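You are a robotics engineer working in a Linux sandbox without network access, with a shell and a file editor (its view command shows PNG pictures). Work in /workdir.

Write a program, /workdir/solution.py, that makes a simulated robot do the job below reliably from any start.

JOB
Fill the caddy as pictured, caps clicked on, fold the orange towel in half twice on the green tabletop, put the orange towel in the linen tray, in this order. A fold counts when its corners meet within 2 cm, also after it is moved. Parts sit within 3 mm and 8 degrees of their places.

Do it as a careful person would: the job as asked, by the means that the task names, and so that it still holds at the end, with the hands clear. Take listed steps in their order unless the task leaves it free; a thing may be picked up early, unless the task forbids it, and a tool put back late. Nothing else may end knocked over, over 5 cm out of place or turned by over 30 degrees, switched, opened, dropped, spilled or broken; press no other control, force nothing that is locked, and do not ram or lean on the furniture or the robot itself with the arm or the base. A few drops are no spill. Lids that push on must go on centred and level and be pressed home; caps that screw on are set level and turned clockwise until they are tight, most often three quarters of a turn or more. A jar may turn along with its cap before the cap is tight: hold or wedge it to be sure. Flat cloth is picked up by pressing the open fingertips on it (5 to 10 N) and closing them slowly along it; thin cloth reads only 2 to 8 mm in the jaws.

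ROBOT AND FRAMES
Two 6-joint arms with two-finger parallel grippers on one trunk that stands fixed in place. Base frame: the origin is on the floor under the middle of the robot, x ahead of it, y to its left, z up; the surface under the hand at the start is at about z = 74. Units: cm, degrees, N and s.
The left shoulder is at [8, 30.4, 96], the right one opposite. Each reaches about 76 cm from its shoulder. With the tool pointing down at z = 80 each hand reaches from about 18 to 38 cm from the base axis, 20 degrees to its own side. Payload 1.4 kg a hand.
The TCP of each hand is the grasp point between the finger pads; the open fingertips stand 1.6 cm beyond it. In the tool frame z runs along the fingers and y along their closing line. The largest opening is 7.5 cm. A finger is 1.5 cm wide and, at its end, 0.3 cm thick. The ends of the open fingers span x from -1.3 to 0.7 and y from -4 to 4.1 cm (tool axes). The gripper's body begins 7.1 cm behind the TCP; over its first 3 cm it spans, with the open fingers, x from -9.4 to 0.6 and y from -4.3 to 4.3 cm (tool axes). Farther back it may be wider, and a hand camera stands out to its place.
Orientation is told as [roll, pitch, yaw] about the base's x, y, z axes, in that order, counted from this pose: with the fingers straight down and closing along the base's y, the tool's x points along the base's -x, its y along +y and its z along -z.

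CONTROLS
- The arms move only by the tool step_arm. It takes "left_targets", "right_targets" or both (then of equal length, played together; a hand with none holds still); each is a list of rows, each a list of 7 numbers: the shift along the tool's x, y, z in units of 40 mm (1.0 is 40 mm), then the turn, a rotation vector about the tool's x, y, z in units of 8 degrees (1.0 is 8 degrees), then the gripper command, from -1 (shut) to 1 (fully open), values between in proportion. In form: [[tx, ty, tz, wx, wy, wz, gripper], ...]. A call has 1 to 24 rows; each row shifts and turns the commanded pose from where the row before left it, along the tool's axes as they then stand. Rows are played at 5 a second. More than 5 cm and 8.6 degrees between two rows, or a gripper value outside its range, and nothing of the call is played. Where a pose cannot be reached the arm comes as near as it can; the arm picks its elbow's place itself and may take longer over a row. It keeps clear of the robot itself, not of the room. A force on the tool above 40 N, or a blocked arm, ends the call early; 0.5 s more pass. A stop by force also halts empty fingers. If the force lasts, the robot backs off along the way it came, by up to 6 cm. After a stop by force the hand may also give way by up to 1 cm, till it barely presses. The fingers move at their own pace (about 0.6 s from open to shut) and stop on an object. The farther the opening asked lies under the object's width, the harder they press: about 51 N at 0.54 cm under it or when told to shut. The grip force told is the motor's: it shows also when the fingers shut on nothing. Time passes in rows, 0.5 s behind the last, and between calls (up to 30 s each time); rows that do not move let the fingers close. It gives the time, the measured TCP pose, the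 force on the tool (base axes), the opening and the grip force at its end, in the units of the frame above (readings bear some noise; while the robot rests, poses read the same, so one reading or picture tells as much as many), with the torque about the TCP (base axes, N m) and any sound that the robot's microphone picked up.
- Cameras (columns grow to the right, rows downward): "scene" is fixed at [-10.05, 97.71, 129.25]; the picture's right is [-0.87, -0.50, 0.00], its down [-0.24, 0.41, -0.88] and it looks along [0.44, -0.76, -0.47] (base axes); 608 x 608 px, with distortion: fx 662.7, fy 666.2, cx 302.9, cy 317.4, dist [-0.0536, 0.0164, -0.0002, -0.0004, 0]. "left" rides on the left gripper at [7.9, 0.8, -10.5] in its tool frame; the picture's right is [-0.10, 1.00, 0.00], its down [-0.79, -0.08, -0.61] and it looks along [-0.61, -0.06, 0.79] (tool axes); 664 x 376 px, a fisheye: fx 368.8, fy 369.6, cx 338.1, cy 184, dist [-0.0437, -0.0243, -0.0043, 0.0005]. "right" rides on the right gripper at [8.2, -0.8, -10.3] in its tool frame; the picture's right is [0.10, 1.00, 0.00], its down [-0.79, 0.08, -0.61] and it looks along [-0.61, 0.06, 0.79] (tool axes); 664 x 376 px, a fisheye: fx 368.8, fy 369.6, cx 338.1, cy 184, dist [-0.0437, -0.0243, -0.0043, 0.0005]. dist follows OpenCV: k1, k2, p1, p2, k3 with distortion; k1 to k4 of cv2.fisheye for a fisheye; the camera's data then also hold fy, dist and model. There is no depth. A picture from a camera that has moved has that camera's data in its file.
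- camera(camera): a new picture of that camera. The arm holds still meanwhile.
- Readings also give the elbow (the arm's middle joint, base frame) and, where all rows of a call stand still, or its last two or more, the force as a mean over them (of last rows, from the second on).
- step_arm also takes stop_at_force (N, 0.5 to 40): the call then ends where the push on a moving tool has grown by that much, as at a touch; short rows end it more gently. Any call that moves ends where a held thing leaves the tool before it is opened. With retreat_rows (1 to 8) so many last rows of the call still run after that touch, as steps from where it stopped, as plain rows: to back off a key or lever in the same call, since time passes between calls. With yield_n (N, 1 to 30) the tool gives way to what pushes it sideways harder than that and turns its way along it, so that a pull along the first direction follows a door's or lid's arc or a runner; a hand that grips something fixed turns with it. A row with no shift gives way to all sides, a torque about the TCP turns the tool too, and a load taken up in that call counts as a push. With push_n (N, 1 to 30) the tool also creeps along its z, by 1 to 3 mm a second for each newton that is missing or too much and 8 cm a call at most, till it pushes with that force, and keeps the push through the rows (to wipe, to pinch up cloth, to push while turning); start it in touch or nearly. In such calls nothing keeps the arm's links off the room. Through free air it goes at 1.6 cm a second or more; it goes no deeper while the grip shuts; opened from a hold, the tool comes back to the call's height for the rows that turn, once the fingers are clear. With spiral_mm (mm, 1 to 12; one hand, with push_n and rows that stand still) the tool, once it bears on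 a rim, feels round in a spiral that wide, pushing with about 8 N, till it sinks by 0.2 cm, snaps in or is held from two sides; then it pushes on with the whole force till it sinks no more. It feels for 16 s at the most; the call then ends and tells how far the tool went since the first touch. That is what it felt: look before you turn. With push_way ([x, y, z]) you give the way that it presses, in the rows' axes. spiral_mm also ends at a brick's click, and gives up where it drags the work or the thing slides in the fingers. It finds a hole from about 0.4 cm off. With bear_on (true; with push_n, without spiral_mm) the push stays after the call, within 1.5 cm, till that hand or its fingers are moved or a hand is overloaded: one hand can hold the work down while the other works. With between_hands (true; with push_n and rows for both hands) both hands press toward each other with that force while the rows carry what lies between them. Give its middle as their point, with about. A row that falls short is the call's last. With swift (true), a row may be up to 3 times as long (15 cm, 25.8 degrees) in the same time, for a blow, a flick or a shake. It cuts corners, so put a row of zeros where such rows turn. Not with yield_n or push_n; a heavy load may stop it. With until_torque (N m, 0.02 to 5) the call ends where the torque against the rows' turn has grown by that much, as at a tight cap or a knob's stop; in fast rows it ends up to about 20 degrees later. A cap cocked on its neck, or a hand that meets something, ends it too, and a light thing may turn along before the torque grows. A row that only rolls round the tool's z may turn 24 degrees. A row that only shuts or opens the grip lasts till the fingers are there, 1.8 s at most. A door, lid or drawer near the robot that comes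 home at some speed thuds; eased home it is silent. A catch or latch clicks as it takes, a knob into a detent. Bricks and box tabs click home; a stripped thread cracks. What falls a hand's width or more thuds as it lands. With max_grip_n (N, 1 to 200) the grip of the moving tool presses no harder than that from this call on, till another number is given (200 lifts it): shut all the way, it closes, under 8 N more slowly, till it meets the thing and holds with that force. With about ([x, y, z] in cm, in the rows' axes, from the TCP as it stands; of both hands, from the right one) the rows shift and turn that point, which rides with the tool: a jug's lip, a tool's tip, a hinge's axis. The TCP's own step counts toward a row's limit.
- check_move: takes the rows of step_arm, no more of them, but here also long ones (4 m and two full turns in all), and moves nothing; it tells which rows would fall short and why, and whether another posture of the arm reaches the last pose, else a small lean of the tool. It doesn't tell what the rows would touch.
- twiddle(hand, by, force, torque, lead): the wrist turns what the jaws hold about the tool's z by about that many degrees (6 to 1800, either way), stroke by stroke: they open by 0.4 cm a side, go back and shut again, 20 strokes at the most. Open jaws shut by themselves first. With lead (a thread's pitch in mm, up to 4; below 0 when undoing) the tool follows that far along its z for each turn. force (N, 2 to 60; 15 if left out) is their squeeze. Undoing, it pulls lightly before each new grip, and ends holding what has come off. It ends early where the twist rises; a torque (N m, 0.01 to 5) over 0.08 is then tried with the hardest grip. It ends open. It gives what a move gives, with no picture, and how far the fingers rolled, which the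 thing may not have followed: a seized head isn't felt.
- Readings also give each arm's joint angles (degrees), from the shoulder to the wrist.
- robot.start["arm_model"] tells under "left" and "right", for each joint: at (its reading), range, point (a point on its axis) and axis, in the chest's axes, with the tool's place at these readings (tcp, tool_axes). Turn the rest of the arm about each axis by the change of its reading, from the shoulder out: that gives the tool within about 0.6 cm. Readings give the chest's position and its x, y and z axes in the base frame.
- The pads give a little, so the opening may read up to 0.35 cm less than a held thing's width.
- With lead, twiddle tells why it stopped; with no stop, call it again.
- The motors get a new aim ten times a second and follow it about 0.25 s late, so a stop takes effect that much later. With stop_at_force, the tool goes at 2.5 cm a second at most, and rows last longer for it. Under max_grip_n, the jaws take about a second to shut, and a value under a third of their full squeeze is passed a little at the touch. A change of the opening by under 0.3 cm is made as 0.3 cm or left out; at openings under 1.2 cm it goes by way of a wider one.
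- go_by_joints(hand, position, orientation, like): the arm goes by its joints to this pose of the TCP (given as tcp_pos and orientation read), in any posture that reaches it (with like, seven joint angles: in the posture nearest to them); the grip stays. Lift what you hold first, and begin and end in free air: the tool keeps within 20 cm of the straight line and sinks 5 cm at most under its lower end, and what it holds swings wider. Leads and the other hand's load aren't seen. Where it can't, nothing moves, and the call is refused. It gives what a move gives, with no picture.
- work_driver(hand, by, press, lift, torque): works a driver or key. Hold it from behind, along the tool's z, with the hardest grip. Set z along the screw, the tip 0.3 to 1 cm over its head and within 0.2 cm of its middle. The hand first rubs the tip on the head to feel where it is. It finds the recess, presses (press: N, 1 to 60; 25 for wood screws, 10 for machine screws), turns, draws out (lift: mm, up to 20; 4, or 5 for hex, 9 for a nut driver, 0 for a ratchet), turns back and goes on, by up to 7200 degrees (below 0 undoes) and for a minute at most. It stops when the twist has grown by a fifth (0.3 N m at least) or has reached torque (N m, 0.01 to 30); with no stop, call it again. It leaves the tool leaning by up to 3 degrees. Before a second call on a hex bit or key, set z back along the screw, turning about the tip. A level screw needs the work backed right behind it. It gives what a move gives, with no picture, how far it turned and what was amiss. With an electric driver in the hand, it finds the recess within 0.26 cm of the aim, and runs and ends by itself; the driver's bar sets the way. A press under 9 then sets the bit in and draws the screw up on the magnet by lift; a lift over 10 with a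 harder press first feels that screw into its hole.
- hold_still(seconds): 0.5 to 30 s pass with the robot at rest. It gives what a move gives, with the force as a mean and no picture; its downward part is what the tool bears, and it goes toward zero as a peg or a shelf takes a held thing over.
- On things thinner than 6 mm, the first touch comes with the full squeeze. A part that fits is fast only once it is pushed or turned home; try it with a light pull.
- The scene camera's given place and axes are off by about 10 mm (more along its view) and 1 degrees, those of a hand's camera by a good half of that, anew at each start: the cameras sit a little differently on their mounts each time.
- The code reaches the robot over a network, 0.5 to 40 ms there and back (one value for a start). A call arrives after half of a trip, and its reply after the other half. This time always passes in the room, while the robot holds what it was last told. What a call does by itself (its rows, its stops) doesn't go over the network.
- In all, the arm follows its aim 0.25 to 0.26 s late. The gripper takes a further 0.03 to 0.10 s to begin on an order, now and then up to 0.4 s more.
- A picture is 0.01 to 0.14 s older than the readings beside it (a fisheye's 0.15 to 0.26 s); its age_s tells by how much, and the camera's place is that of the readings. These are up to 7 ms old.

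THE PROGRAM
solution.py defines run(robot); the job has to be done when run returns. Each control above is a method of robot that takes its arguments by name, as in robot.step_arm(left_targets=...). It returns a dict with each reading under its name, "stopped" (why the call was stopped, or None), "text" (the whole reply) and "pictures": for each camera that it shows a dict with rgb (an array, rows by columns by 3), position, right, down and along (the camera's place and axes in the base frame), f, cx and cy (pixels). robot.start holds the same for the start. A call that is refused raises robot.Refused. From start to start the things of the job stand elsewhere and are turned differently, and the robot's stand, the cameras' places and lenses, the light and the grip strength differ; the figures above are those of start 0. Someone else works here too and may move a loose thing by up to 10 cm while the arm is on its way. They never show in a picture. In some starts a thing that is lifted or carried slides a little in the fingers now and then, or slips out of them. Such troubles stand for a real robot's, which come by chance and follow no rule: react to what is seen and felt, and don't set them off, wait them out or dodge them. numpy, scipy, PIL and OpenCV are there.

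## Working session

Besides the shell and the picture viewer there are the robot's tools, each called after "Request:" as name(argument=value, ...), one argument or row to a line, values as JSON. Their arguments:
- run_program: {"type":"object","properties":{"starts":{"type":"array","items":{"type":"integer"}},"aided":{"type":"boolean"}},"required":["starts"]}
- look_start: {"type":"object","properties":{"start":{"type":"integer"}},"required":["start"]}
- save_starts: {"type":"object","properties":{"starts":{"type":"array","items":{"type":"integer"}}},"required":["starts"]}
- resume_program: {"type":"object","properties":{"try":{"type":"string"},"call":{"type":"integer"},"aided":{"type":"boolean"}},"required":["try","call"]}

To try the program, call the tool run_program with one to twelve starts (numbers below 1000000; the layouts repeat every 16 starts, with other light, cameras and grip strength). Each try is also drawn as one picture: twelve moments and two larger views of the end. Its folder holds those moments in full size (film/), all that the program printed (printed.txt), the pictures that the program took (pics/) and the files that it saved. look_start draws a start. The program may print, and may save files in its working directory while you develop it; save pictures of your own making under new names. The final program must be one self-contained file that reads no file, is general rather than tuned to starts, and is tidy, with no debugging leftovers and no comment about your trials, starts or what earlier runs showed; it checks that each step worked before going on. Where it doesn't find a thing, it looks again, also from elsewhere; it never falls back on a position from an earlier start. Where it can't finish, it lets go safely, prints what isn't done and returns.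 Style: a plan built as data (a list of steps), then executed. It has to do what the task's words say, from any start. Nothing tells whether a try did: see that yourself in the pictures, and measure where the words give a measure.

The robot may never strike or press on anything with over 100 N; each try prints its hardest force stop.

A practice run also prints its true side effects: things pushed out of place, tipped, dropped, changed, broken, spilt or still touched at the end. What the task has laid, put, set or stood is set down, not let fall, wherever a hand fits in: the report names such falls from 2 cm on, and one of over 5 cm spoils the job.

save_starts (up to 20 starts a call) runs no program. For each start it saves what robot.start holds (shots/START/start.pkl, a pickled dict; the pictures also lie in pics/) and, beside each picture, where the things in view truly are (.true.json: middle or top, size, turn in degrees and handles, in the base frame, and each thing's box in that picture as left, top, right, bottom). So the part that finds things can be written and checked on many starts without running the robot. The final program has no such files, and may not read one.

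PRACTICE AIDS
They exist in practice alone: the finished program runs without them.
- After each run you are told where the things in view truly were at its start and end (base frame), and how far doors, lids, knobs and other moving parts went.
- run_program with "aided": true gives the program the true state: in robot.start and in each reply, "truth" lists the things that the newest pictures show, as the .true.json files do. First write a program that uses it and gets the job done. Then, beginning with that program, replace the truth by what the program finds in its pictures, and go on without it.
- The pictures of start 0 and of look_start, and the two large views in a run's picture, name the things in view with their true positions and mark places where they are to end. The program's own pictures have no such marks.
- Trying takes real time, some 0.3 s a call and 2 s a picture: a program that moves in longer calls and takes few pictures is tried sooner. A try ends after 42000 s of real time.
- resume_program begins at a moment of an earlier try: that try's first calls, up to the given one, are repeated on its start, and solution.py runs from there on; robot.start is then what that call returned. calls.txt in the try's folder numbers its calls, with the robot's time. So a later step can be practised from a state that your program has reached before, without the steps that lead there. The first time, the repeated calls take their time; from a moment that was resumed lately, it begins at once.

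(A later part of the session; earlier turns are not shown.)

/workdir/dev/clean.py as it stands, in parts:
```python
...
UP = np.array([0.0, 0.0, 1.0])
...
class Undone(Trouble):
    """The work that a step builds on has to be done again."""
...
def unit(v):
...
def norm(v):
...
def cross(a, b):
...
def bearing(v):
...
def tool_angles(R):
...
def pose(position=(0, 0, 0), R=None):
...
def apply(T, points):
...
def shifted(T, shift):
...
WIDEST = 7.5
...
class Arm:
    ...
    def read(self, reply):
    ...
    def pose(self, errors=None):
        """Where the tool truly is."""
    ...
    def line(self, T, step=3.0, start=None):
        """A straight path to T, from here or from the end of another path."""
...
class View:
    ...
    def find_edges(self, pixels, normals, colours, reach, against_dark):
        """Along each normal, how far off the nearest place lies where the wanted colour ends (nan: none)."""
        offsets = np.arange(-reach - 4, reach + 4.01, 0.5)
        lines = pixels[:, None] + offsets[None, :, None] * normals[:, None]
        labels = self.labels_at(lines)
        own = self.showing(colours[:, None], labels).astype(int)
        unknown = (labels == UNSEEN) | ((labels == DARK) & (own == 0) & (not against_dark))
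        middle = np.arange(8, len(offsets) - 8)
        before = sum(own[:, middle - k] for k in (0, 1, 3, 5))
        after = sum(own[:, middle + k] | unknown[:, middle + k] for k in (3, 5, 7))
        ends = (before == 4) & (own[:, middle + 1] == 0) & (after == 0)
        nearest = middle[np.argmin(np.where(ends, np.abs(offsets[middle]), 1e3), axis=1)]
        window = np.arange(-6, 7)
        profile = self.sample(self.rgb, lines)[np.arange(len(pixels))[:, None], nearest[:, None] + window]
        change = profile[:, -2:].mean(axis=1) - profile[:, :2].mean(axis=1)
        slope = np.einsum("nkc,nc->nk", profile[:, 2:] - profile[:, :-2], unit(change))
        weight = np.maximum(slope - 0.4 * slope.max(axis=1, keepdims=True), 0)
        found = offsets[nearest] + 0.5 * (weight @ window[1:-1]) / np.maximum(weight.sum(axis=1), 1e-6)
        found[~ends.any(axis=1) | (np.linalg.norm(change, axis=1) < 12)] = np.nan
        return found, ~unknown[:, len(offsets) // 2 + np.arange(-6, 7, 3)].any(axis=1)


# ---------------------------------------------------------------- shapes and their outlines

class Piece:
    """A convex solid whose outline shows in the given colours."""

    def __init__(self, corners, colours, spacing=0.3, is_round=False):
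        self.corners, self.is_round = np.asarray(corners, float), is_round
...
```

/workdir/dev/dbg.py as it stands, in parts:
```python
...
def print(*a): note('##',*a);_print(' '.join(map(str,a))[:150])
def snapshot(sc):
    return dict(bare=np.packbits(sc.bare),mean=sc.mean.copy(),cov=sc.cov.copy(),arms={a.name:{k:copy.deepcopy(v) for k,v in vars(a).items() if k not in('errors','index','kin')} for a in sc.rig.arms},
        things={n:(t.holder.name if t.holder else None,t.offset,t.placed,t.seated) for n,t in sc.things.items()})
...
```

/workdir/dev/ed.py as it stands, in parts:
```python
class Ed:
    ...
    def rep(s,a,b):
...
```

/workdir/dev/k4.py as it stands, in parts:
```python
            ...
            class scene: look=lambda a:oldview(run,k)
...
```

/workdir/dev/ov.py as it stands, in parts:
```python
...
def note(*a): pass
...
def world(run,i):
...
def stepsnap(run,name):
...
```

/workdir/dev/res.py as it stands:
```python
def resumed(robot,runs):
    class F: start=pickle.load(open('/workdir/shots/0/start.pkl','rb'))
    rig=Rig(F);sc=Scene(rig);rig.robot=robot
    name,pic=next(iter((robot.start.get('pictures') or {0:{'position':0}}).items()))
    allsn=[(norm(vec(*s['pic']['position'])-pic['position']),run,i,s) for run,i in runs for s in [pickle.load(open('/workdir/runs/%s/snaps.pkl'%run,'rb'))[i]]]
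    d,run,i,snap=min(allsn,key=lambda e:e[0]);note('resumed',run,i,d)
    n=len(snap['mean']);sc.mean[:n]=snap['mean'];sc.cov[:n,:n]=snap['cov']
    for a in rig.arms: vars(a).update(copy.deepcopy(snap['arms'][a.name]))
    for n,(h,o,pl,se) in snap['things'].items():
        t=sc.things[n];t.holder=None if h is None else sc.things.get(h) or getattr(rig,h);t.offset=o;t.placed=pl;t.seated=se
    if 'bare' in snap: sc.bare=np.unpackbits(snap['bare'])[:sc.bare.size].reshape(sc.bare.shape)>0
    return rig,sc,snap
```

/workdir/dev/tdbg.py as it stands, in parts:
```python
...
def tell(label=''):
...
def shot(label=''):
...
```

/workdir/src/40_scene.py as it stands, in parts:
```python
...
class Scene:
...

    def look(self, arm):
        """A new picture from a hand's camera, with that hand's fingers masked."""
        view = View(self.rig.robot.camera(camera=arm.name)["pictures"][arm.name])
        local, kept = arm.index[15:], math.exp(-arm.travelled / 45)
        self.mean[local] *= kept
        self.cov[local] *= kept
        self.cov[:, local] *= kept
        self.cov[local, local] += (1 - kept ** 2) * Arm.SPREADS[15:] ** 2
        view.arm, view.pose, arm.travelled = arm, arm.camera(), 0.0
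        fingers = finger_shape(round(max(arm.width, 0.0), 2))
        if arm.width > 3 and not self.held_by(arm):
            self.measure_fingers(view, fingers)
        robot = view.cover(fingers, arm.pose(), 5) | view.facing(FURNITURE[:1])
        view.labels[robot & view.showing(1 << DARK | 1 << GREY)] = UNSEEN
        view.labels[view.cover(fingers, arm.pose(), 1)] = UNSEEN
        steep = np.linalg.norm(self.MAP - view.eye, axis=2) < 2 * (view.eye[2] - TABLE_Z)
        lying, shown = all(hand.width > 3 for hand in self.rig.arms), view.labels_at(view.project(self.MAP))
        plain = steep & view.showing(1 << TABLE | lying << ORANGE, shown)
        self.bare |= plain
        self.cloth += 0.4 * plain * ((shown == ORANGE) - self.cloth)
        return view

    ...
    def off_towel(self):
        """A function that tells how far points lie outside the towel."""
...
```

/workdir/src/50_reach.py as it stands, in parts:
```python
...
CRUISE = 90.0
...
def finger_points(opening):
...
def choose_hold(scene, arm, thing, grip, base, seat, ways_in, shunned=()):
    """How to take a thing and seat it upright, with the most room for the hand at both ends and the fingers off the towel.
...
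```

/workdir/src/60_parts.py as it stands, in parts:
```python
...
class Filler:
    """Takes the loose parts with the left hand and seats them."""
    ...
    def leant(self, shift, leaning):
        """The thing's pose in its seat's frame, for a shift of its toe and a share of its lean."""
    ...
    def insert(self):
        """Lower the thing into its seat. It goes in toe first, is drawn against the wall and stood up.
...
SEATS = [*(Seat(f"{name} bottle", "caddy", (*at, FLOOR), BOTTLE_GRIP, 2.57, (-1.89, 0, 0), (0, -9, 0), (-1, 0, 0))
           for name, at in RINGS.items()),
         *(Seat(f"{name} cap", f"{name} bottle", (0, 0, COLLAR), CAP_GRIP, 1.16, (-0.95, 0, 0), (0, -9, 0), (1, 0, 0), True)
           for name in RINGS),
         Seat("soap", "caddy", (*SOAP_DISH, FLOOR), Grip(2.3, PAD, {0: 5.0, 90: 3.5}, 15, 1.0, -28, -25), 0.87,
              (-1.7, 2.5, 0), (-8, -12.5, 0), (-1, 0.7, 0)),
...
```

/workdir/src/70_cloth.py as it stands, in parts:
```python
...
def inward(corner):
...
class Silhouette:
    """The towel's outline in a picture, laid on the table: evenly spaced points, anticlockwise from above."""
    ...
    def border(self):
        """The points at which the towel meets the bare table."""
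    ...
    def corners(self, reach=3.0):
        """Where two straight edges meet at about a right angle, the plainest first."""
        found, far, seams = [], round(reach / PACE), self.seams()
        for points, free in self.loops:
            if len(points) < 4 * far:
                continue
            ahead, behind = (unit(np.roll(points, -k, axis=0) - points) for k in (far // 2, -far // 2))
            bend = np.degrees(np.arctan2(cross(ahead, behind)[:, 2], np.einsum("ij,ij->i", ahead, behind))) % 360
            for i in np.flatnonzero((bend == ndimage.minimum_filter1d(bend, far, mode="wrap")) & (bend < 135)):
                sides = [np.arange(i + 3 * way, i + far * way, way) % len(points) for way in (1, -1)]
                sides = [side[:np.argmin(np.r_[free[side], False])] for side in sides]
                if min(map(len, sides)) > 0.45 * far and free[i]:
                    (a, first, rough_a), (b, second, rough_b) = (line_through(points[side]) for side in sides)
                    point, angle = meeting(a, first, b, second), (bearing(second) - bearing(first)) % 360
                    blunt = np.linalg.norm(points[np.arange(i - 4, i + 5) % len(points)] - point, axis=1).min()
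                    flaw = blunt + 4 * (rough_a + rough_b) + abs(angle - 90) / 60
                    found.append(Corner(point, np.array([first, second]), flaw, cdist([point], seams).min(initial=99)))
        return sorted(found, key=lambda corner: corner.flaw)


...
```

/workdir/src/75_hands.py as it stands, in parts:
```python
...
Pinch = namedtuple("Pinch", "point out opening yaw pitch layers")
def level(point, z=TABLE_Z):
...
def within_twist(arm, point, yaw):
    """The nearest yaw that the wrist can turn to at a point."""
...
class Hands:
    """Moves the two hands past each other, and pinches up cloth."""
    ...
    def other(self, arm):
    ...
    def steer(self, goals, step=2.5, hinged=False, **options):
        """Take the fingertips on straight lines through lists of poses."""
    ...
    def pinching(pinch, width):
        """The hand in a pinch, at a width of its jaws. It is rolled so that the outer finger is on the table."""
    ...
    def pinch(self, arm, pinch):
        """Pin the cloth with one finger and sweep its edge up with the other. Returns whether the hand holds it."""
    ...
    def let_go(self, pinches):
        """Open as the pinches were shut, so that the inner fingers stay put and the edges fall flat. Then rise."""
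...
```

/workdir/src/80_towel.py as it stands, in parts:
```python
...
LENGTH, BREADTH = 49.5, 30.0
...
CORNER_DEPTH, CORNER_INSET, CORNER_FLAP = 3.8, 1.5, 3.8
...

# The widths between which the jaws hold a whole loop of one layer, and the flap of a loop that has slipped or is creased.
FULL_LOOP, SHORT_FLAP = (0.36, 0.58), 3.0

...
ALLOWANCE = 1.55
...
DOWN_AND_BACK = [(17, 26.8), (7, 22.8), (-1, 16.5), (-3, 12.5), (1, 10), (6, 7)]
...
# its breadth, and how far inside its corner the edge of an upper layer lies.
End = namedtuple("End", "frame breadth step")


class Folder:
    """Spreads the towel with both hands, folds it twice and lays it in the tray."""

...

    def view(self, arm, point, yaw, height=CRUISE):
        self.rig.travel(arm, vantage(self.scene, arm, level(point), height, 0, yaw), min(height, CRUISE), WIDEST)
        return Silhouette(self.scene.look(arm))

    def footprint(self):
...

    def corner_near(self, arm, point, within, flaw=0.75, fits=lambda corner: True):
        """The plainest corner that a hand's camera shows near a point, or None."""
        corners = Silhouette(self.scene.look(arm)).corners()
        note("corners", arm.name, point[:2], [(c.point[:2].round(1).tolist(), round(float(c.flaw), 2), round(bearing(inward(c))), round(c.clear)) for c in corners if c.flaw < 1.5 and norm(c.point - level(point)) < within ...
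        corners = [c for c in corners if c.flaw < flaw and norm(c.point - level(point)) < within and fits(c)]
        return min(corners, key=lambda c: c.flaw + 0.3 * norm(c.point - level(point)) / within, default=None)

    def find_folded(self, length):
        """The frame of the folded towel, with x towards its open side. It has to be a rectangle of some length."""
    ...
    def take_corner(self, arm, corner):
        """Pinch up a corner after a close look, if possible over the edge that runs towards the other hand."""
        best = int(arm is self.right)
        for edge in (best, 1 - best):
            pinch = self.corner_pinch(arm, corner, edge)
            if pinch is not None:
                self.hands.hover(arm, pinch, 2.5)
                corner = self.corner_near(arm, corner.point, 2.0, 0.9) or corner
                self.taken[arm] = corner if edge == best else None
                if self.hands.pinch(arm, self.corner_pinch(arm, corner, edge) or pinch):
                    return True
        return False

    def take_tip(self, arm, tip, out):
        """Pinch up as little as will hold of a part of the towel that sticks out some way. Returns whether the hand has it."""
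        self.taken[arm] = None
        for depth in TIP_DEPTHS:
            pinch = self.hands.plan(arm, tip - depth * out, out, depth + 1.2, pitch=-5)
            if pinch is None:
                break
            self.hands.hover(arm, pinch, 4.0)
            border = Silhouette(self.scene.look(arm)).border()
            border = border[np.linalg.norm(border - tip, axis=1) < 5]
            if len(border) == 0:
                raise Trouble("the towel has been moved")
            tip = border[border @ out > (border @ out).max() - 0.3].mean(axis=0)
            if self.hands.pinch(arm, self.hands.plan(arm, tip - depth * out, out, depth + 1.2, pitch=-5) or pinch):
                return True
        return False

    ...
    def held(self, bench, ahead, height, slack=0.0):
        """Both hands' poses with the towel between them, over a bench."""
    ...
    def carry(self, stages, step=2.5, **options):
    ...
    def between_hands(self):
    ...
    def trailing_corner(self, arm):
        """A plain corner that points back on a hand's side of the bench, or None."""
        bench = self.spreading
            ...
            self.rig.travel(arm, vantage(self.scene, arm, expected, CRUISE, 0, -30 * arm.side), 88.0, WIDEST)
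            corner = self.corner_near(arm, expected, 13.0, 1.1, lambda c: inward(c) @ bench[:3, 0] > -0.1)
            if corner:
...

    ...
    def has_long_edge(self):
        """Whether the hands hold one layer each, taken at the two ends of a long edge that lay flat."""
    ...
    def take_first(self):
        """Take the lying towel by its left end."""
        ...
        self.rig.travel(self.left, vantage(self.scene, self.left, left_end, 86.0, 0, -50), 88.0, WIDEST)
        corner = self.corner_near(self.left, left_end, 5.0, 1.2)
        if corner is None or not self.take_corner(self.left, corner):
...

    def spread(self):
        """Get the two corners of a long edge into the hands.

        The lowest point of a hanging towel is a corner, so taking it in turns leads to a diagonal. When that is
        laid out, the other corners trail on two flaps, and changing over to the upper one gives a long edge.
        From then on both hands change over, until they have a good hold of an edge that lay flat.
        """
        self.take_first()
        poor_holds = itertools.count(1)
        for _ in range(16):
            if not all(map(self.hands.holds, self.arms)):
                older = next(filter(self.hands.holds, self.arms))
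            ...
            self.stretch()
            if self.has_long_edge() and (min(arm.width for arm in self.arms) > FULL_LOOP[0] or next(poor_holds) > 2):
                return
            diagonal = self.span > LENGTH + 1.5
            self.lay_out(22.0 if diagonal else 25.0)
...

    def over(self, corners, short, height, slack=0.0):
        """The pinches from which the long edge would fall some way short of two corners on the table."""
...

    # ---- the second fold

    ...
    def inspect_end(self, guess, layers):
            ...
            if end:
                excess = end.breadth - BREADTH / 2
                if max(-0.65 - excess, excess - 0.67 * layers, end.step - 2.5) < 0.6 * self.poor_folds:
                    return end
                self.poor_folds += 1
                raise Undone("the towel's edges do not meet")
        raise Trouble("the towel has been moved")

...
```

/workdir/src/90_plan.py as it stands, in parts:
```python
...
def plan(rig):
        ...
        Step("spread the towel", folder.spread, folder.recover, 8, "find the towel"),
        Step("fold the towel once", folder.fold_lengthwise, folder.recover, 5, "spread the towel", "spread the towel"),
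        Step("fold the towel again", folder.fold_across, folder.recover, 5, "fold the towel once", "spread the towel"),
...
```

```bash
cd /workdir && cat > /tmp/e.py <<'EOF'
import sys; sys.path.insert(0,'dev')
from ed import Ed
with Ed('src/70_cloth.py') as e:
    e.rep('''        return sorted(found, key=lambda corner: corner.flaw)
''','''        return found

    def corner_near(self, point, within, flaw, fits=lambda corner: True):
        """The plainest corner near a point, or None."""
        corners = self.corners()
        note("corners", self.view.arm.name, point[:2], [(c.point[:2].round(1).tolist(), round(float(c.flaw), 2), round(bearing(inward(c))), round(c.clear)) for c in corners if c.flaw < 1.5 and norm(c.point - level(point)) < within + 4])
        corners = [c for c in corners if c.flaw < flaw and norm(c.point - level(point)) < within and fits(c)]
        return min(corners, key=lambda c: c.flaw + 0.3 * norm(c.point - level(point)) / within, default=None)
''')
    e.rep('at about a right angle, the plainest first."""','at about a right angle."""')
with Ed('src/80_towel.py') as e:
    e.rep('''    def corner_near(self, arm, point, within, flaw=0.75, fits=lambda corner: True):
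        """The plainest corner that a hand's camera shows near a point, or None."""
        corners = Silhouette(self.scene.look(arm)).corners()
        note("corners", arm.name, point[:2], [(c.point[:2].round(1).tolist(), round(float(c.flaw), 2), round(bearing(inward(c))), round(c.clear)) for c in corners if c.flaw < 1.5 and norm(c.point - level(point)) < within + 4])
        corners = [c for c in corners if c.flaw < flaw and norm(c.point - level(point)) < within and fits(c)]
        return min(corners, key=lambda c: c.flaw + 0.3 * norm(c.point - level(point)) / within, default=None)

''','')
    e.rep('''    def view(self, arm, point, yaw, height=CRUISE):
''','''    def look(self, arm):
        return Silhouette(self.scene.look(arm))

    def view(self, arm, point, yaw, height=CRUISE):
''')
    e.rep('''min(height, CRUISE), WIDEST)
        return Silhouette(self.scene.look(arm))
''','''min(height, CRUISE), WIDEST)
        return self.look(arm)
''')
    e.rep('self.corner_near(arm, corner.point, 2.0, 0.9)','self.look(arm).corner_near(corner.point, 2.0, 0.9)')
    e.rep('border = Silhouette(self.scene.look(arm)).border()','border = self.look(arm).border()')
    e.rep('self.corner_near(arm, expected, 13.0,','self.look(arm).corner_near(expected, 13.0,')
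    e.rep('self.corner_near(self.left, left_end, 5.0, 1.2)','self.look(self.left).corner_near(left_end, 5.0, 1.2)')
    e.rep('''    def spread(self):
        """Get the two corners of a long edge into the hands.
''','''    def spread(self):
        self.take_first()
        self.seek_long_edge()

    def seek_long_edge(self, turn_over=False):
        """Get the two corners of a long edge into the hands.
''')
    e.rep('''        From then on both hands change over, until they have a good hold of an edge that lay flat.
        """
        self.take_first()
        poor_holds = itertools.count(1)
        for _ in range(16):
''','''        From then on both hands change over, which turns the towel over each time, until they have a good hold
        of an edge that lay flat.
        """
        older, poor_holds = self.right, itertools.count(1)
        for count in range(16):
''')
    e.rep('''            if self.has_long_edge() and (min(arm.width for arm in self.arms) > FULL_LOOP[0] or next(poor_holds) > 2):
                return
''','''            if self.has_long_edge() and (count % 2 or not turn_over):
                if min(arm.width for arm in self.arms) > FULL_LOOP[0] or next(poor_holds) > 2:
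                    return
''')
    a=e.s.index('    def over(self, corners'); b=e.s.index('    # ---- the second fold')
    e.s=e.s[:a]+'''    def over(self, edge, short, height, slack=0.0):
        """The pinches from which the held edge would fall some way short of the edge on the table."""
        middle, along = sum(edge.corners.values()) / 2, unit(edge.corners[self.left] - edge.corners[self.right])
        out, pinches = cross(along, UP), {}
        for arm in self.arms:
            flap = CORNER_FLAP if short or (arm.width > FULL_LOOP[0] and edge.bulges[arm] < 0.3) else SHORT_FLAP
            point = middle - (flap + short) * out + (ALLOWANCE + arm.side * (self.span - slack) / 2) * along + height * UP
            pinches[arm] = Pinch(point, out, 6.0, within_twist(arm, point, bearing(-arm.side * along)), 0, 0)
        return pinches

    def carry_to(self, pinches, step):
        self.carry([{arm: Hands.pinching(pinch, 0.0) for arm, pinch in pinches.items()}], step, rest=2)

    def overhangs(self, arm, shown, corners):
        """How far the cloth on a hand's side reaches beyond the lower half: over the middle line, and over the edge."""
        along = unit(corners[self.hands.other(arm)] - corners[arm])
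        inside, out = np.array([along, arm.side * cross(UP, along)]) @ (shown.border() - corners[arm]).T
        sides = -out[(np.abs(inside - 4.8) < 1.2) & (out < -8)] - BREADTH / 2, out[(np.abs(inside - 3) < 1.2) & (out > -5)]
        note("overhangs", arm.name, [(len(side), round(float(np.median(side)), 2)) for side in sides if len(side)])
        return [np.median(side) if len(side) else 0.0 for side in sides]

    def find_edge(self, expected, within):
        """The long edge that lies on the table with its corners near two points, or None."""
        seen = {arm: self.look(arm) for arm in self.arms}
        corners = {arm: seen[arm].corner_near(expected[arm], within, 0.95) for arm in self.arms}
        if None in corners.values() or abs(norm(corners[self.left].point - corners[self.right].point) - LENGTH) > 2.5:
            return None
        corners = {arm: corner.point for arm, corner in corners.items()}
        return Edge(corners, {arm: self.overhangs(arm, seen[arm], corners)[0] for arm in self.arms})

    def lay_lower_half(self):
        """Lay the lower half of the hanging towel on the table, towards the robot. Returns its long edge."""
        bench = self.folding
        self.middle = apply(bench, (BREADTH / 4, 0, 0))
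        for sink in (0.0, 0.8, -0.8):
            self.carry([self.held(bench, 17, BREADTH)], hinged=True, rest=6)
            shot("hang")
            self.carry([self.held(bench, ahead, height - sink) for ahead, height in DOWN_AND_BACK], 1.5, hinged=True, rest=2)
            shot("back")
            edge = self.find_edge({arm: apply(bench, (BREADTH / 2, arm.side * LENGTH / 2, 0)) for arm in self.arms}, 6.0)
            if edge:
                return edge
            self.carry([self.held(bench, 6, 20)], hinged=True)
        raise Undone("the towel's corners do not lie flat")

    def judge(self, *excesses):
        """Reject a fold that exceeds one of its limits. After two poor folds the limits widen."""
        if max(excesses) > 0.4 * max(0, self.poor_folds - 1):
            self.poor_folds += 1
            raise Undone("the towel's edges do not meet")

    def fold_lengthwise(self):
        """Bring the held edge onto the other long edge. A towel that bulges instead of creasing is turned over first."""
        if not all(map(self.hands.holds, self.arms)):
            raise Undone("the towel is not in the hands")
        edge = self.lay_lower_half()
        if min(edge.bulges.values()) > 0.5:
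            self.seek_long_edge(turn_over=True)
            edge = self.lay_lower_half()
        self.carry_to(self.over(edge, 2.0, 3.5), 1.0)
        edge = self.find_edge(edge.corners, 2.0) or edge
        pinches = self.over(edge, 0.0, 1.9, 0.8 * (self.span - self.between_hands()))
        self.carry_to(pinches, 0.7)
        tell("there")
        self.hands.let_go(pinches)
        shot("folded")
        [self.overhangs(arm, self.look(arm), edge.corners) for arm in self.arms]  #D
        self.hands.steer({arm: [shifted(arm.pose(), 3 * UP + 2 * pinch.out)] for arm, pinch in pinches.items()}, rest=2)
        sides = [self.overhangs(arm, self.look(arm), edge.corners) for arm in self.arms]
        self.judge(*(max(bulge - 1.6, beyond - 1.6) for bulge, beyond in sides))

'''+e.s[b:]
    e.rep('''                excess = end.breadth - BREADTH / 2
                if max(-0.65 - excess, excess - 0.67 * layers, end.step - 2.5) < 0.6 * self.poor_folds:
                    return end
                self.poor_folds += 1
                raise Undone("the towel's edges do not meet")
''','''                self.judge(abs(end.breadth - BREADTH / 2 - 0.35) - 1.0, end.step - 2.5)
                return end
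''')
    e.rep('''End = namedtuple("End", "frame breadth step")
''','''End = namedtuple("End", "frame breadth step")

# The long edge of the lower half: its corner on each hand's side, and how far the cloth there bulges over the middle line.
Edge = namedtuple("Edge", "corners bulges")
''')
    e.rep('''and the flap of a loop that has slipped or is creased.
FULL_LOOP, SHORT_FLAP = (0.36, 0.58), 3.0''','''and the flap of one that has slipped or is held back.
FULL_LOOP, SHORT_FLAP = (0.36, 0.58), 2.8''')
with Ed('src/90_plan.py') as e:
    e.rep('folder.fold_lengthwise, folder.recover, 5,','folder.fold_lengthwise, folder.recover, 8,')
EOF
cat dev/ed.py; python3 /tmp/e.py; sed -n 1,281p src/40_scene.py
```

```text
class Ed:
    def __init__(s,f): s.f='/workdir/'+f;s.s=open(s.f).read()
    def rep(s,a,b):
        assert s.s.count(a)==1,(s.s.count(a),a);s.s=s.s.replace(a,b);return s
    def between(s,a,b,new):
        i=s.s.index(a);j=s.s.index(b,i) if b else len(s.s);s.s=s.s[:i]+new+s.s[j:];return s
    def __enter__(s): return s
    def __exit__(s,t,*a):
        if t is None: open(s.f,'w').write(s.s)
# ---------------------------------------------------------------- where things are

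def depth_in(region):
    """How far each cell of a map lies inside a region."""
    return ndimage.distance_transform_edt(region) - ndimage.distance_transform_edt(~region) + 0.5 - region


class Scene:
    """A Kalman filter over both arms' errors and the spots of the things on the table, and maps of the table and the towel."""

    MAP = lattice((0, 90), (-80, 80), (TABLE_Z, TABLE_Z), 1.0).reshape(161, 91, 3)

    def __init__(self, rig):
        self.rig, self.things = rig, job_things()
        self.caddy, self.tray = self.things["caddy"], self.things["tray"]
        self.bare, self.cloth, size = np.zeros(self.MAP.shape[:2], bool), np.full(self.MAP.shape[:2], 0.4), len(Arm.ERRORS)
        self.mean = np.r_[Arm.ERRORS, Arm.ERRORS, np.zeros(3 * len(self.things))]
        self.cov = np.diag(np.r_[Arm.SPREADS, Arm.SPREADS, np.ones(3 * len(self.things))] ** 2)
        for i, arm in enumerate(rig.arms):
            arm.index, arm.errors = np.arange(size) + i * size, self.mean[i * size:(i + 1) * size]
        for i, thing in enumerate(self.things.values()):
            first = 2 * size + 3 * i
            thing.index, thing.spot = np.arange(3) + first, self.mean[first:first + 3]

    def look(self, arm):
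        """A new picture from a hand's camera, with that hand's fingers masked."""
        view = View(self.rig.robot.camera(camera=arm.name)["pictures"][arm.name])
        local, kept = arm.index[15:], math.exp(-arm.travelled / 45)
        self.mean[local] *= kept
        self.cov[local] *= kept
        self.cov[:, local] *= kept
        self.cov[local, local] += (1 - kept ** 2) * Arm.SPREADS[15:] ** 2
        view.arm, view.pose, arm.travelled = arm, arm.camera(), 0.0
        fingers = finger_shape(round(max(arm.width, 0.0), 2))
        if arm.width > 3 and not self.held_by(arm):
            self.measure_fingers(view, fingers)
        robot = view.cover(fingers, arm.pose(), 5) | view.facing(FURNITURE[:1])
        view.labels[robot & view.showing(1 << DARK | 1 << GREY)] = UNSEEN
        view.labels[view.cover(fingers, arm.pose(), 1)] = UNSEEN
        steep = np.linalg.norm(self.MAP - view.eye, axis=2) < 2 * (view.eye[2] - TABLE_Z)
        lying, shown = all(hand.width > 3 for hand in self.rig.arms), view.labels_at(view.project(self.MAP))
        plain = steep & view.showing(1 << TABLE | lying << ORANGE, shown)
        self.bare |= plain
        self.cloth += 0.4 * plain * ((shown == ORANGE) - self.cloth)
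        return view

    def reader(self, values):
        """A function that reads a map at points."""
        return lambda points: ndimage.map_coordinates(values, np.moveaxis(points - self.MAP[0, 0], -1, 0)[1::-1], order=1, mode="nearest")

    def off_towel(self):
        """A function that tells how far points lie outside the towel."""
        covered = ndimage.binary_opening(self.cloth > 0.6, np.ones((4, 4)))
        return self.reader(depth_in(~covered) if covered.any() else np.full(covered.shape, 99.0))

    def room(self, without=None):
        """A function that tells how far points lie inside the bare table, with one thing thought away."""
        gaps = depth_in(ndimage.binary_fill_holes(ndimage.binary_opening(self.bare, np.ones((5, 5)))))
        for thing in self.things.values():
            if thing.found and thing.holder is None and thing is not without:
                local = apply(inverse(thing.pose()), self.MAP.reshape(-1, 3))
                gaps = np.min([gaps] + [piece.gap(local - 9 * UP).reshape(gaps.shape) for piece in thing.shape[:2]], axis=0)
        return self.reader(gaps)

    def held_by(self, arm):
        return [thing for thing in self.things.values() if thing.holder is arm]

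    def rates(self, view, where, index):
        """How the pose at which something appears in a picture changes with the state."""
        H, seen = np.zeros((6, len(self.mean))), where()
        for i in np.r_[view.arm.index, index].astype(int):
            self.mean[i] += 0.01
            H[:, i] = difference(view.pose @ inverse(view.arm.camera()) @ where(), seen) / 0.01
            self.mean[i] -= 0.01
        return H

    def correct(self, view, H, spread, step, information):
        """Take in a fitted pose, which lies a step from the expected one."""
        prior = np.linalg.inv(spread)
        gain = self.cov @ H.T @ prior
        self.mean += gain @ step
        self.cov -= gain @ (spread - np.linalg.inv(prior + information)) @ gain.T
        view.pose = view.arm.camera()

    def measure_fingers(self, view, fingers):
        tool, H = view.arm.pose(), self.rates(view, view.arm.pose, [])
        spread = H @ self.cov @ H.T + np.linalg.inv(stiffness(0.12, 0.5))
        reach = 40 if spread[0, 0] > 0.1 else 10
        fit = fit_outline(view, fingers, tool, np.linalg.inv(spread), reach=reach, against_dark=True)
        if fit.good(35, 0.5):
            self.correct(view, H, spread, difference(fit.pose, tool), fit.information)

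    def spread_of(self, view, thing):
        """The rates of a thing's apparent pose, and its covariance."""
        base = thing
        while isinstance(base.holder, Thing):
            base = base.holder
        H = self.rates(view, thing.pose, base.index)
        sight, size = thing.pose()[:3, 3] - view.eye, 2 * max(piece.radius for piece in thing.shape)
        noise = np.linalg.inv(stiffness(0.03, 0.25 + 5 / size) if base is thing else stiffness(0.15, 2.5))
        noise[:3, :3] += np.outer(sight, sight) * (0.004 + 0.001 * norm(sight) / size) ** 2
        return H, H @ self.cov @ H.T + noise

    def around(self, view, thing):
        """The other things that may hide a part of this one."""
        middle = apply(thing.pose(), (0, 0, thing.height / 2))
        reach = max(piece.radius for piece in thing.shape) + 7
        return [(other.shape, other.pose()) for other in self.things.values() if other.found and other is not thing
                and norm(cross(other.pose()[:3, 3] - middle, unit(middle - view.eye))) < reach + 8 * other.large]

    def forget(self, thing, spot, shift=3.0, turn=15.0):
        """Start a thing's spot afresh."""
        thing.spot[:] = spot
        self.cov[thing.index] = self.cov[:, thing.index] = 0
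        self.cov[thing.index, thing.index] = vec(shift, shift, turn) ** 2

    def measure(self, view, thing, start=None, share=0.6):
        """Fit a thing's outline from where it is expected, or from another start. Returns the fit, if it is sound."""
        expected = thing.pose()
        if not view.inside(view.project(apply(expected, (0, 0, thing.height / 2))), -25 - 20 * thing.height - 200 * thing.large):
            return None
        H, spread = self.spread_of(view, thing)
        prior, others = np.linalg.inv(spread), self.around(view, thing)
        fit = fit_outline(view, thing.shape, expected if start is None else start, prior, others,
                          reach=10, centre=expected)
        step = difference(fit.pose, expected)
        inner = view.cover(thing.shape, fit.pose, -2) & (view.labels != UNSEEN)
        for shape, place in others:
            if norm(place[:3, 3] - view.eye) < norm(expected[:3, 3] - view.eye) + 4 and shape is not CADDY:
                inner &= ~view.cover(shape, place)
        filled = view.showing(thing.colours)[inner].sum() / max(inner.sum(), 1)
        enough = 0.4 * len(outline(view, thing.shape, fit.pose, others, whole=True)[0])
        surprise = step @ prior @ step
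        glimpsed = start is None and thing.found and fit.good(30, 0.75) and surprise < 20
        if not (glimpsed or fit.good(max(12, min(enough, 110)), share)) or filled < 0.7 or surprise > 40:
            return None
        self.correct(view, H, spread, step, fit.information)
        return fit

    def find(self, view, thing, roam=0.0):
        """Look for a loose thing where it is expected, then round about. One that was moved gets a new spot."""
        doubt = 0.0
        if thing.found:
            doubt = math.sqrt(np.trace(self.spread_of(view, thing)[1][:2, :2]))
            if doubt < 1.2 and self.measure(view, thing, share=0.7):
                return True
            centre, reach = thing.spot.copy(), max(roam, 1.5 + 3 * doubt)
        else:
            centre, reach = view.on_level(view.centre, TABLE_Z), 45.0
        old = self.mean.copy(), self.cov.copy()
        spots = self.candidates(view, thing, centre, reach)
        if doubt > 1.2 and thing.large:
            spots += sorted(centre + lattice((-6, 6), (-6, 6), (0, 0), 1.5), key=lambda spot: norm(spot - centre))
        for spot in spots:
            spot[2] = thing.spot[2] + wrap(spot[2] - thing.spot[2], thing.period or 1e-6)
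            if thing.found and self.measure(view, thing, on_table(*spot)):
                return True
        for spot in spots if not thing.found or (roam and doubt < 1.2) else []:
            self.forget(thing, spot)
            if self.measure(view, thing, share=0.68):
                thing.put_on(None, None)
                return True
            self.mean[:], self.cov = old[0], old[1].copy()
        thing.hints += [] if thing.found else spots[:2]
        return False

    def in_plain_sight(self, view, thing):
        """Whether nearly all of a thing would show in a picture."""
        points = np.vstack([piece.corners[::5] for piece in thing.shape])
        eye_level = norm(thing.pose()[:3, 3] - view.eye)
        mask = view.labels == UNSEEN
        for shape, place in self.around(view, thing):
            if norm(place[:3, 3] - view.eye) < eye_level + 3 and shape is not CADDY:
                mask = mask | view.cover(shape, place)
        pixels = view.project(apply(thing.pose(), points))
        hidden = view.sample(mask.astype(np.float32), pixels[None]).ravel() > 0
        return eye_level < 48 and (view.inside(pixels, 4) & ~hidden).mean() > 0.9

    def candidates(self, view, thing, centre, reach):
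        if thing is self.tray:
            return search(view, TRAY, centre, reach, np.arange(-90, 90, 8), 0.9)
        if thing is not self.caddy:
            yaws = np.arange(0, thing.period or 1, 10)
            return [spot for spot in search(view, thing.rough, centre, reach, yaws) if self.may_lie_at(spot)]
        rings = [(vec(*RINGS[name]), spot[:2]) for name, colour in COLOURS.items()
                 for spot in search(view, ring_shape(colour), centre, reach + 8, [0], 0.4)]
        pairs = []
        for (a, seen_a), (b, seen_b) in itertools.combinations(rings, 2):
            if norm(a - b) > 1 and abs(norm(seen_a - seen_b) / norm(a - b) - 1) < 0.17:
                yaw = bearing(seen_a - seen_b) - bearing(a - b)
                pairs.append((-norm(a - b), vec(*((seen_a + seen_b) / 2 - turn_z(yaw)[:2, :2] @ (a + b) / 2), yaw)))
        return [spot for _, spot in sorted(pairs, key=lambda pair: pair[0])][:5]

    def may_lie_at(self, spot):
        """Loose things lie between the robot and the picture board, whose drawings are not to be taken for them."""
        x, y, _ = apply(inverse(self.caddy.pose()), (*spot[:2], TABLE_Z))
        return self.caddy.found and spot[0] > 12 and -34 < x < 8.5 and -50 < y < 30

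    def update(self, view, wanted=None):
        """Find or refresh the loose things in a picture: the large ones, then with those masked the small ones."""
        seen, things = set(), list(self.things.values())
        for group in [things[:5]] + [[thing] for thing in things[5:]]:
            for thing in group:
                if thing.holder is None and thing.name != "coin" and (thing is not self.tray or view.arm is self.rig.right):
                    due = thing.found and self.in_plain_sight(view, thing)
                    if self.find(view, thing, 14.0 if due or thing is wanted else 0.0):
                        seen.add(thing)
                    elif due and self.shows_table(view, thing):
                        thing.lose()
                elif thing.seated and thing.name.endswith("bottle") and self.measure(view, thing, share=0.7):
                    seen.add(thing)
            for thing in group:
                if thing.found:
                    self.mask(view, thing)
        return seen

    def mask(self, view, thing):
        """Blank a thing out of a picture, but for what stands before it."""
        T, own = thing.pose(), np.zeros(view.labels.shape, bool)
        for colours in {piece.colours for piece in thing.shape}:
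            own |= view.cover([piece for piece in thing.shape if piece.colours == colours], T, 2) & view.showing(colours or thing.colours)
        for shape, place in self.around(view, thing):
            if norm(place[:3, 3] - view.eye) < norm(T[:3, 3] - view.eye) + 6 * (thing is self.caddy) and shape is not CADDY:
                own &= ~view.cover(shape, place, 3)
        view.labels[own] = UNSEEN

    def glance(self):
        """Take hints of where missing things may be from the room's camera."""
        view = View(self.rig.robot.camera(camera="scene")["pictures"]["scene"])
        for thing in self.things.values():
            if thing.found:
                self.mask(view, thing)
        for thing in self.things.values():
            if not thing.found and thing.holder is None and thing is not self.tray:
                thing.hints += self.candidates(view, thing, vec(40, 25), 45.0)[:2]

    def shows_table(self, view, thing):
        """Whether there is bare table where a thing should surely be."""
        sure = np.trace(self.spread_of(view, thing)[1][:2, :2]) < 0.5
        return sure and (view.labels[view.cover(thing.shape, thing.pose())] == TABLE).mean() > 0.7

    def refit(self, view, thing, about, prior):
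        """The pose of a thing that may be off the table, fitted about one of its points, or None."""
        others, expected = self.around(view, thing), thing.pose()
        if thing.name == "soap":
            view = copy.copy(view)
            white = view.cover(CADDY, self.caddy.pose(), 3) & view.showing(self.things["soap"].colours)
            beside = white & ~view.cover(thing.shape, expected, 10)
            if beside.sum() > 300:
                plain = white & (cv2.blur(view.creamy, (3, 3)) < np.median(view.creamy[beside]) + 0.2)
                view.labels = np.where(plain, OTHER, view.labels)
            others = [([piece.painted(OTHER) for piece in shape] if shape is CADDY else shape, T) for shape, T in others]
        shape = [piece.moved(-about) for piece in thing.shape]
        if thing.name == "brush":
            shape[1] = shape[1].painted(WOOD, YELLOW, ORANGE, OTHER)
        for reach in (12, 30):
            fit = fit_outline(view, shape, expected @ pose(about), prior, others, reach=reach)
            if fit.good(12, 0.55):
                return fit.pose @ pose(-about)
        return None

    def measure_held(self, view, thing):
        """Refit how a thing sits in the fingers. Returns whether it showed."""
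        tool = view.arm.pose()
        axes = np.kron(np.eye(2), tool[:3, :3])
        prior = axes @ stiffness((0.3, 0.1, 0.3), (1.5, 4, 0.7 if thing.period else 2)) @ axes.T
        seen = self.refit(view, thing, apply(inverse(thing.offset), PAD), prior)
        if seen is not None:
            thing.offset = inverse(tool) @ seen
        return seen is not None

    def measure_seated(self, view, thing):
        """Refit how a thing sits on another. Returns whether it showed."""
        if thing.name == "brush":
            wood = view.showing(1 << WOOD | 1 << YELLOW | 1 << ORANGE)
            inside, around = (wood & view.cover(thing.shape[1:], thing.pose(), grow) for grow in (3, 25))
            return inside.sum() > max(150, 0.9 * around.sum())
        seen = self.refit(view, thing, vec(0, 0, thing.height / 2), stiffness(0.25, 5))
        if seen is not None:
            thing.offset = inverse(thing.holder.pose()) @ seen
        return seen is not None
```

```bash
cd /workdir && cat src/50_reach.py
```

```text
# ---------------------------------------------------------------- room for the hand

CRUISE = 90.0


@functools.lru_cache(maxsize=32)
def finger_points(opening):
    points = []
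    for z in np.arange(1.65, -6.5, -0.8):
        back = np.interp(-z, (-1.65, 0.62, 2.9, 4.9, 5.6), (-0.75, -2.55, -4.7, -7.7, -9.6))
        thickness = np.interp(-z, (-1.65, 0.62, 3.0, 6.0), (0.3, 0.7, 1.6, 2.4))
        for x in np.linspace(back, 0.55, 2 + int(0.55 - back)):
            outer = opening / 2 + np.interp(x, (back, 0.55), (0.3 + 0.25 * thickness, thickness))
            points += [(x, side * y, z) for side in (1, -1) for y in (opening / 2, outer)]
    return np.array(points)


def clearance(scene, T, opening, between=()):
    """How near the hand at T comes to anything but the table. The fingers may touch what is between them."""
    body = apply(T, HAND_BODY)
    points = np.vstack([body, apply(T, finger_points(round(opening, 1)))])
    gaps = [from_trunk(points) - 0.5, body[:, 2].min() - TABLE_Z - 0.8]
    if scene.caddy.found:
        local = apply(inverse(scene.caddy.pose()), points)
        gaps.append(np.maximum(0.8 * (7.5 + 0.73 * local[:, 2] - local[:, 0]), -34 - local[:, 1]).min())
    for thing in scene.things.values():
        if thing.found and not isinstance(thing.holder, Arm):
            local = apply(inverse(thing.pose()), body if thing in between else points)
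            local = local[np.linalg.norm(local, axis=1) < 18]
            low = 2.1 if thing is scene.caddy else 0.0
            gaps += [piece.gap(local).min() for piece in thing.shape if len(local) and piece.high[2] > low]
    return min(gaps)


def bulk(arm, q):
    """Balls that make up an arm at these joint angles: their middles and radii."""
    T, joints, _ = arm.kin.chain(q)
    hand = apply(T, np.vstack([HAND_BODY, finger_points(5.0)[::4]]))
    links = np.vstack([np.linspace(joints[i], joints[i + 1], count) for i, count in ((2, 9), (3, 3), (4, 3))])
    return np.vstack([hand, links]), np.r_[np.zeros(len(hand)), np.full(len(links), 4.5)]


def apart(arm, T, other, q=None):
    """How far an arm with its hand at T keeps from the other arm."""
    joints = arm.joints_for(T)
    if joints is None:
        return -math.inf
    (mine, sizes), (theirs, their_sizes) = bulk(arm, joints), bulk(other, other.here if q is None else q)
    return (cdist(mine, theirs) - sizes[:, None] - their_sizes).min()


def facing(arm, point):
    """The hand's most natural yaw at a point."""
    return float(np.clip(0.6 * bearing(point - arm.kin.points[0]), -45, 45))


def in_line_of_sight(scene, eye, point):
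    """Whether neither the robot nor a tall thing stands between an eye and a point."""
    rays = unit(point + np.array([(0, 0, 0), (0, 0, TABLE_Z - point[2])]) - eye)
    solids = [(piece, np.eye(4)) for piece in FURNITURE]
    solids += [(piece, thing.pose()) for thing in scene.things.values() if thing.found and thing.height > 5
               and not isinstance(thing.holder, Arm) and norm((thing.pose()[:3, 3] - point)[:2]) > 2 for piece in thing.shape[:3]]
    return all(piece.entry(apply(inverse(T), eye), rays @ T[:3, :3]).min() > norm(point - eye) for piece, T in solids)


def vantage(scene, arm, point, height, pitch=-5.0, yaw=None):
    """A free pose, with the TCP at a height, from which the hand's camera has a point well in view."""
    yaw = facing(arm, point) if yaw is None else yaw
    choices = itertools.product((0, 15, -15, 30, -30, 50, -50, 75, -75, 100, -100), (0, 10, -10, -20, 20), (25, 18, 32), (0, 4))
    hidden = []
    for turn, lean, angle, rise in sorted(choices, key=lambda c: abs(c[0]) + 1.5 * abs(c[1]) + 2 * abs(c[2] - 25) + 6 * c[3]):
        R = tool_axes(0, pitch + lean, yaw + turn)
        eye, ray = R @ arm.mount[:3, 3], R @ vec(-math.sin(math.radians(angle)), 0, math.cos(math.radians(angle)))
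        if ray[2] < -0.3:
            T = pose(point - eye - ray * (point[2] - eye[2] - height - rise) / ray[2], R)
            clear = in_line_of_sight(scene, T[:3, 3] + eye, point)
            if (clear or not hidden) and clearance(scene, T, WIDEST) > 1.5 and arm.reaches(T):
                if clear:
                    return T
                hidden.append(T)
    if not hidden:
        raise Trouble(f"the {arm.name} hand finds no place to look at {point.round()} from")
    return hidden[0]


# A grip: the height of the point taken on the thing, that point in the tool's frame, the jaws' width for each
# turn of the hand against the thing (None: any turn), the squeeze, the room beside the fingers, the best pitch,
# and the steepest pitch at which a thing held by its ends goes in well.
Grip = namedtuple("Grip", "height point widths force room pitch steepest", defaults=(90,))

# A hold: the hand's poses in the frames of the thing and of its seat, and the jaws' width on it and before.
Hold = namedtuple("Hold", "pick place width opening gaps cost")


def comfort(gap):
    return float(np.interp(gap, (-1, 0, 0.5, 1.5), (-6, -2, -0.4, 0)))


def choose_hold(scene, arm, thing, grip, base, seat, ways_in, shunned=()):
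    """How to take a thing and seat it upright, with the most room for the hand at both ends and the fingers off the towel.

    ways_in are the poses, in the seat's frame, that the thing passes on its way there.
    """
    thin, lying, off_towel = thing.name == "coin", thing.pose(), scene.off_towel()
    between = (thing, thing.holder, None if base is scene.caddy else base)

    def best(at, turn, roll, pitch, opening, tried=()):
        ranked, upright = [], bearing(at[:3, 0])
        for yaw in range(-120, 121, 10) if turn is None else [wrap(upright + turn)]:
            R = tool_axes(roll, pitch, yaw)
            T = pose(apply(at, (0, 0, grip.height)) - R @ grip.point, R)
            gap = clearance(scene, T, opening, between)
            repeats = sum(math.degrees(norm(rotvec(R @ other.T))) < 14 for other in tried)
            hidden = at is lying and not in_line_of_sight(scene, apply(T, arm.mount[:3, 3]) + 3 * UP, at[:3, 3] + UP)
            snag = max(0.0, 3 - off_towel(apply(T, finger_points(round(opening, 1))[:40])).min()) if at is lying else 0.0
            cost = abs(wrap(yaw - facing(arm, at[:3, 3]))) / 150 + 0.8 * repeats + 0.5 * (hidden + snag) - comfort(gap)
            ranked.append((cost, gap, T))
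        for cost, gap, T in sorted(ranked, key=lambda entry: entry[0]):
            passed = [shifted(T, 5 * UP)] if at is lying else [at @ way @ inverse(at) @ T for way in ways_in]
            if gap > -0.6 and arm.reaches(T, *passed, margin=3.0):
                least = min(gap, clearance(scene, passed[-1], opening, between))
                return cost + comfort(gap) - comfort(least), least, inverse(at) @ T
        return math.inf, None, None

    def cheapest(entries):
        return min(entries, key=lambda entry: entry[0])

    def taken(turns, width, roll, pitches):
        entries = []
        for room, turn, pitch in itertools.product((grip.room, 0.55 * grip.room), turns, pitches):
            opening = min(WIDEST, width + 2 * room)
            cost, gap, T = best(lying, turn, roll, pitch, opening, shunned)
            entries.append((cost + 0.6 * (grip.room - room) + abs(pitch - grip.pitch) / 120, gap, T, opening))
        return cheapest(entries)

    options, pitches = [], range(30, -51, -5)
    any_way = taken((0, 180), grip.widths[0], 0, pitches) if thin else None
    for (turn, width), pitch in itertools.product(grip.widths.items(), pitches):
        turns = [None] if turn is None else [turn, turn + 180]
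        for roll in range(-12, 13, 3) if thin else (0, 8, -8) if turn else (0,):
            cost, gap, place = cheapest(best(seat, way, roll, pitch, width + 0.5) for way in turns)
            if place is not None:
                pick = any_way or taken(turns, width, roll, [pitch])
                cost += pick[0] + abs(pitch - grip.pitch) / 120 + abs(roll) / 30 + (0.3 if turn else 0.7 * (pitch > grip.steepest))
                options.append((cost, Hold(pick[2], place, width, pick[3], (pick[1], gap), cost)))
    cost, hold = min(options, key=lambda entry: entry[0], default=(math.inf, None))
    return hold if cost < math.inf else None


def free_spots(scene, thing):
    """Places on the table that are easy to reach, the clearest first."""
    others = np.array([other.pose()[:3, 3] for other in scene.things.values() if other.found and other is not thing])
    others = np.vstack([others, apply(scene.caddy.pose(), lattice((-6, 6), (-11, 11), (0, 0), 4))])
    spots = lattice((30, 42), (10, 50), (TABLE_Z, TABLE_Z), 2.0)
    room = np.linalg.norm((spots[:, None] - others)[..., :2], axis=2).min(axis=1)
    worth = np.minimum(room, 11) - 0.1 * np.linalg.norm(spots - thing.pose()[:3, 3], axis=1)
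    return [spots[i] for i in np.argsort(-worth) if scene.may_lie_at(spots[i] + (-3, 3, 0))]
```

```bash
cd /workdir && sed -i 's/return dict(bare=np.packbits(sc.bare),/return dict(bare=np.packbits(sc.bare),cloth=sc.cloth.astype(np.float16),/' dev/dbg.py && sed -i "s/^    return rig,sc,snap/    if 'cloth' in snap: sc.cloth=snap['cloth'].astype(float)\n    return rig,sc,snap/" dev/res.py && grep -n "STEP\|took" runs/073_start55/log.txt | cut -c1-200 | head -30; cat > dev/n4.py <<'EOF'
"""the towel map and the hold of the pink cap in layout 7"""
exec(open('/workdir/dev/ov.py').read())
run='073_start55';N=stepsnap(run,'seat the pink cap')[0]
cloth=None
for i in range(N+1):
    rig,sc,snap=world(run,i)
    if cloth is not None: sc.cloth=cloth
    sc.look(getattr(rig,snap['arm']));cloth=sc.cloth
seat=[s for s in SEATS if s.thing=='pink cap'][0]
F=Filler(rig,sc);F.seat=seat;th,base=sc.things[seat.thing],sc.things[seat.base]
rim=seat.depth*UP;ways=[pose(rim+3*UP),F.leant(rim+UP,1),F.leant(rim-0.5*UP,1)]
print('cap',th.pose()[:3,3],'off',sc.off_towel()(th.pose()[None,:3,3]))
S=16;im=cv2.resize((np.dstack([cloth*0.2,cloth*0.6,cloth])*255).astype(np.uint8),None,fx=S,fy=S,interpolation=cv2.INTER_NEAREST)
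px=lambda p:(int((p[0]+.5)*S),int((p[1]+80.5)*S))
off=sc.off_towel()
for col,c in (((0,255,0),cloth),((255,0,255),cloth*0)):
    sc.cloth=c
    h=choose_hold(sc,rig.left,th,seat.grip,base,base.pose()@pose(seat.at),ways);T=th.pose()@h.pick
    P=apply(T,finger_points(round(h.opening,1))[:40])
    print(tool_angles(T[:3,:3]),h.opening,h.cost,h.gaps,off(P).min(),P[:,2].max())
    for p in P: cv2.circle(im,px(p),2,col,-1)
for t in sc.things.values():
    if t.found: cv2.circle(im,px(t.pose()[:3,3]),int(1.35*S),(255,255,255),1)
cv2.imwrite('v/m.png',im[50*S:115*S,10*S:70*S])
EOF
time python3 dev/n4.py
```

```text
1:  [-1 c0] STEP look over the table
2:  [2 c9] STEP seat the blue bottle
3:  [5 c15] took 3.64 [1.52 3.07 0.27] [ -0.18 -24.36  10.88] [  0.   -25.    -0.12] [-0.31  0.05 -0.03]
7:  [10 c30] STEP seat the green bottle
8:  [13 c36] took 3.64 [3.23 1.41 0.32] [ -0.1  -25.23  15.2 ] [ -0. -25.  -0.] [-0.    0.   -0.14]
13:  [20 c59] STEP seat the pink bottle
14:  [23 c65] took 3.64 [3.84 1.44 0.42] [  0.57 -30.34  -0.84] [ -0.   -30.     0.03] [-0.06 -0.06 -0.18]
18:  [28 c81] STEP seat the blue cap
19:  [31 c87] took 2.6 [2.53 2.58 0.37] [  0.19 -30.53 -19.93] [  0.   -30.     0.03] [ 0.1  -0.01 -0.12]
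26:  [36 c107] STEP seat the green cap
27:  [39 c113] took 2.63 [2.04 2.58 0.37] [  1.17 -30.79  -1.66] [  0.   -30.     0.01] [ 0.14  0.   -0.23]
35:  [44 c133] STEP seat the pink cap
36:  [47 c139] took 0.65 [1.83 2.44 0.37] [ -0.57 -30.93 -21.79] [  0.   -30.    -9.96] [0.47 0.39 0.03]
40:  [52 c158] took 2.63 [3.63 2.43 0.37] [  0.18 -31.08 -22.18] [  0.   -30.    -9.99] [ 0.64 -0.    0.12]
51:  [60 c191] took 2.63 [1.91 2.43 0.4 ] [ -0.01 -32.2   -0.96] [ -0. -30. -10.] [-0.16 -0.02 -0.23]
61:  [65 c212] STEP seat the soap
62:  [68 c218] took 4.94 [1.29 0.4  1.11] [ -0.04 -19.63  16.39] [  0.   -20.     0.25] [-0.18 -0.05 -0.15]
72:  [85 c268] STEP seat the brush
73:  [88 c274] took 2.34 [5.42 1.31 1.65] [ -8.51 -29.98 -39.88] [ -8.   -30.    90.23] [-0.3   0.15 -0.31]
75:  [93 c288] took 6.32 [4.98 0.22 1.73] [ -0.06 -20.72  50.36] [  0.   -20.     0.34] [ 0.06 -0.   -0.3 ]
85:  [113 c348] took 2.16 [6.29 0.6  1.87] [  7.47 -24.64 -39.79] [  8.   -25.   -89.55] [ 0.24 -0.17  0.19]
89:  [118 c366] STEP seat the mug
90:  [121 c372] took 4.81 [5.59 2.08 0.05] [  0.03 -19.96 -10.34] [ -0. -20.  -0.] [-0.11 -0.1  -0.23]
94:  [126 c387] STEP seat the coin
95:  [129 c393] took 0.18 [7.16 1.2  0.75] [ -0.37 -15.54  24.51] [  0.   -50.     0.42] [ 0.03  0.22 -0.03]
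99:  [134 c409] STEP find the towel
101:  [144 c430] STEP slide the tray aside
106:  [148 c444] STEP stand the coin holder aside
115:  [154 c461] STEP spread the towel
172:  [186 c666] STEP put the tray back
cap [52.12 -0.21 74.  ] off [2.52]
[   0.  -30. -100.] 4.7 1.6516706434348158 (np.float64(2.264321212214307), np.float64(2.4378684641065163)) 1.4935036244724529 76.98548282669695
[ -0. -30. -20.] 4.7 0.36508912233770857 (np.float64(1.8272818468531569), np.float64(2.4378684641065163)) -0.3359371519288885 76.98548282669695
real	0m11.435s
user	0m11.274s
sys	0m0.151s
```

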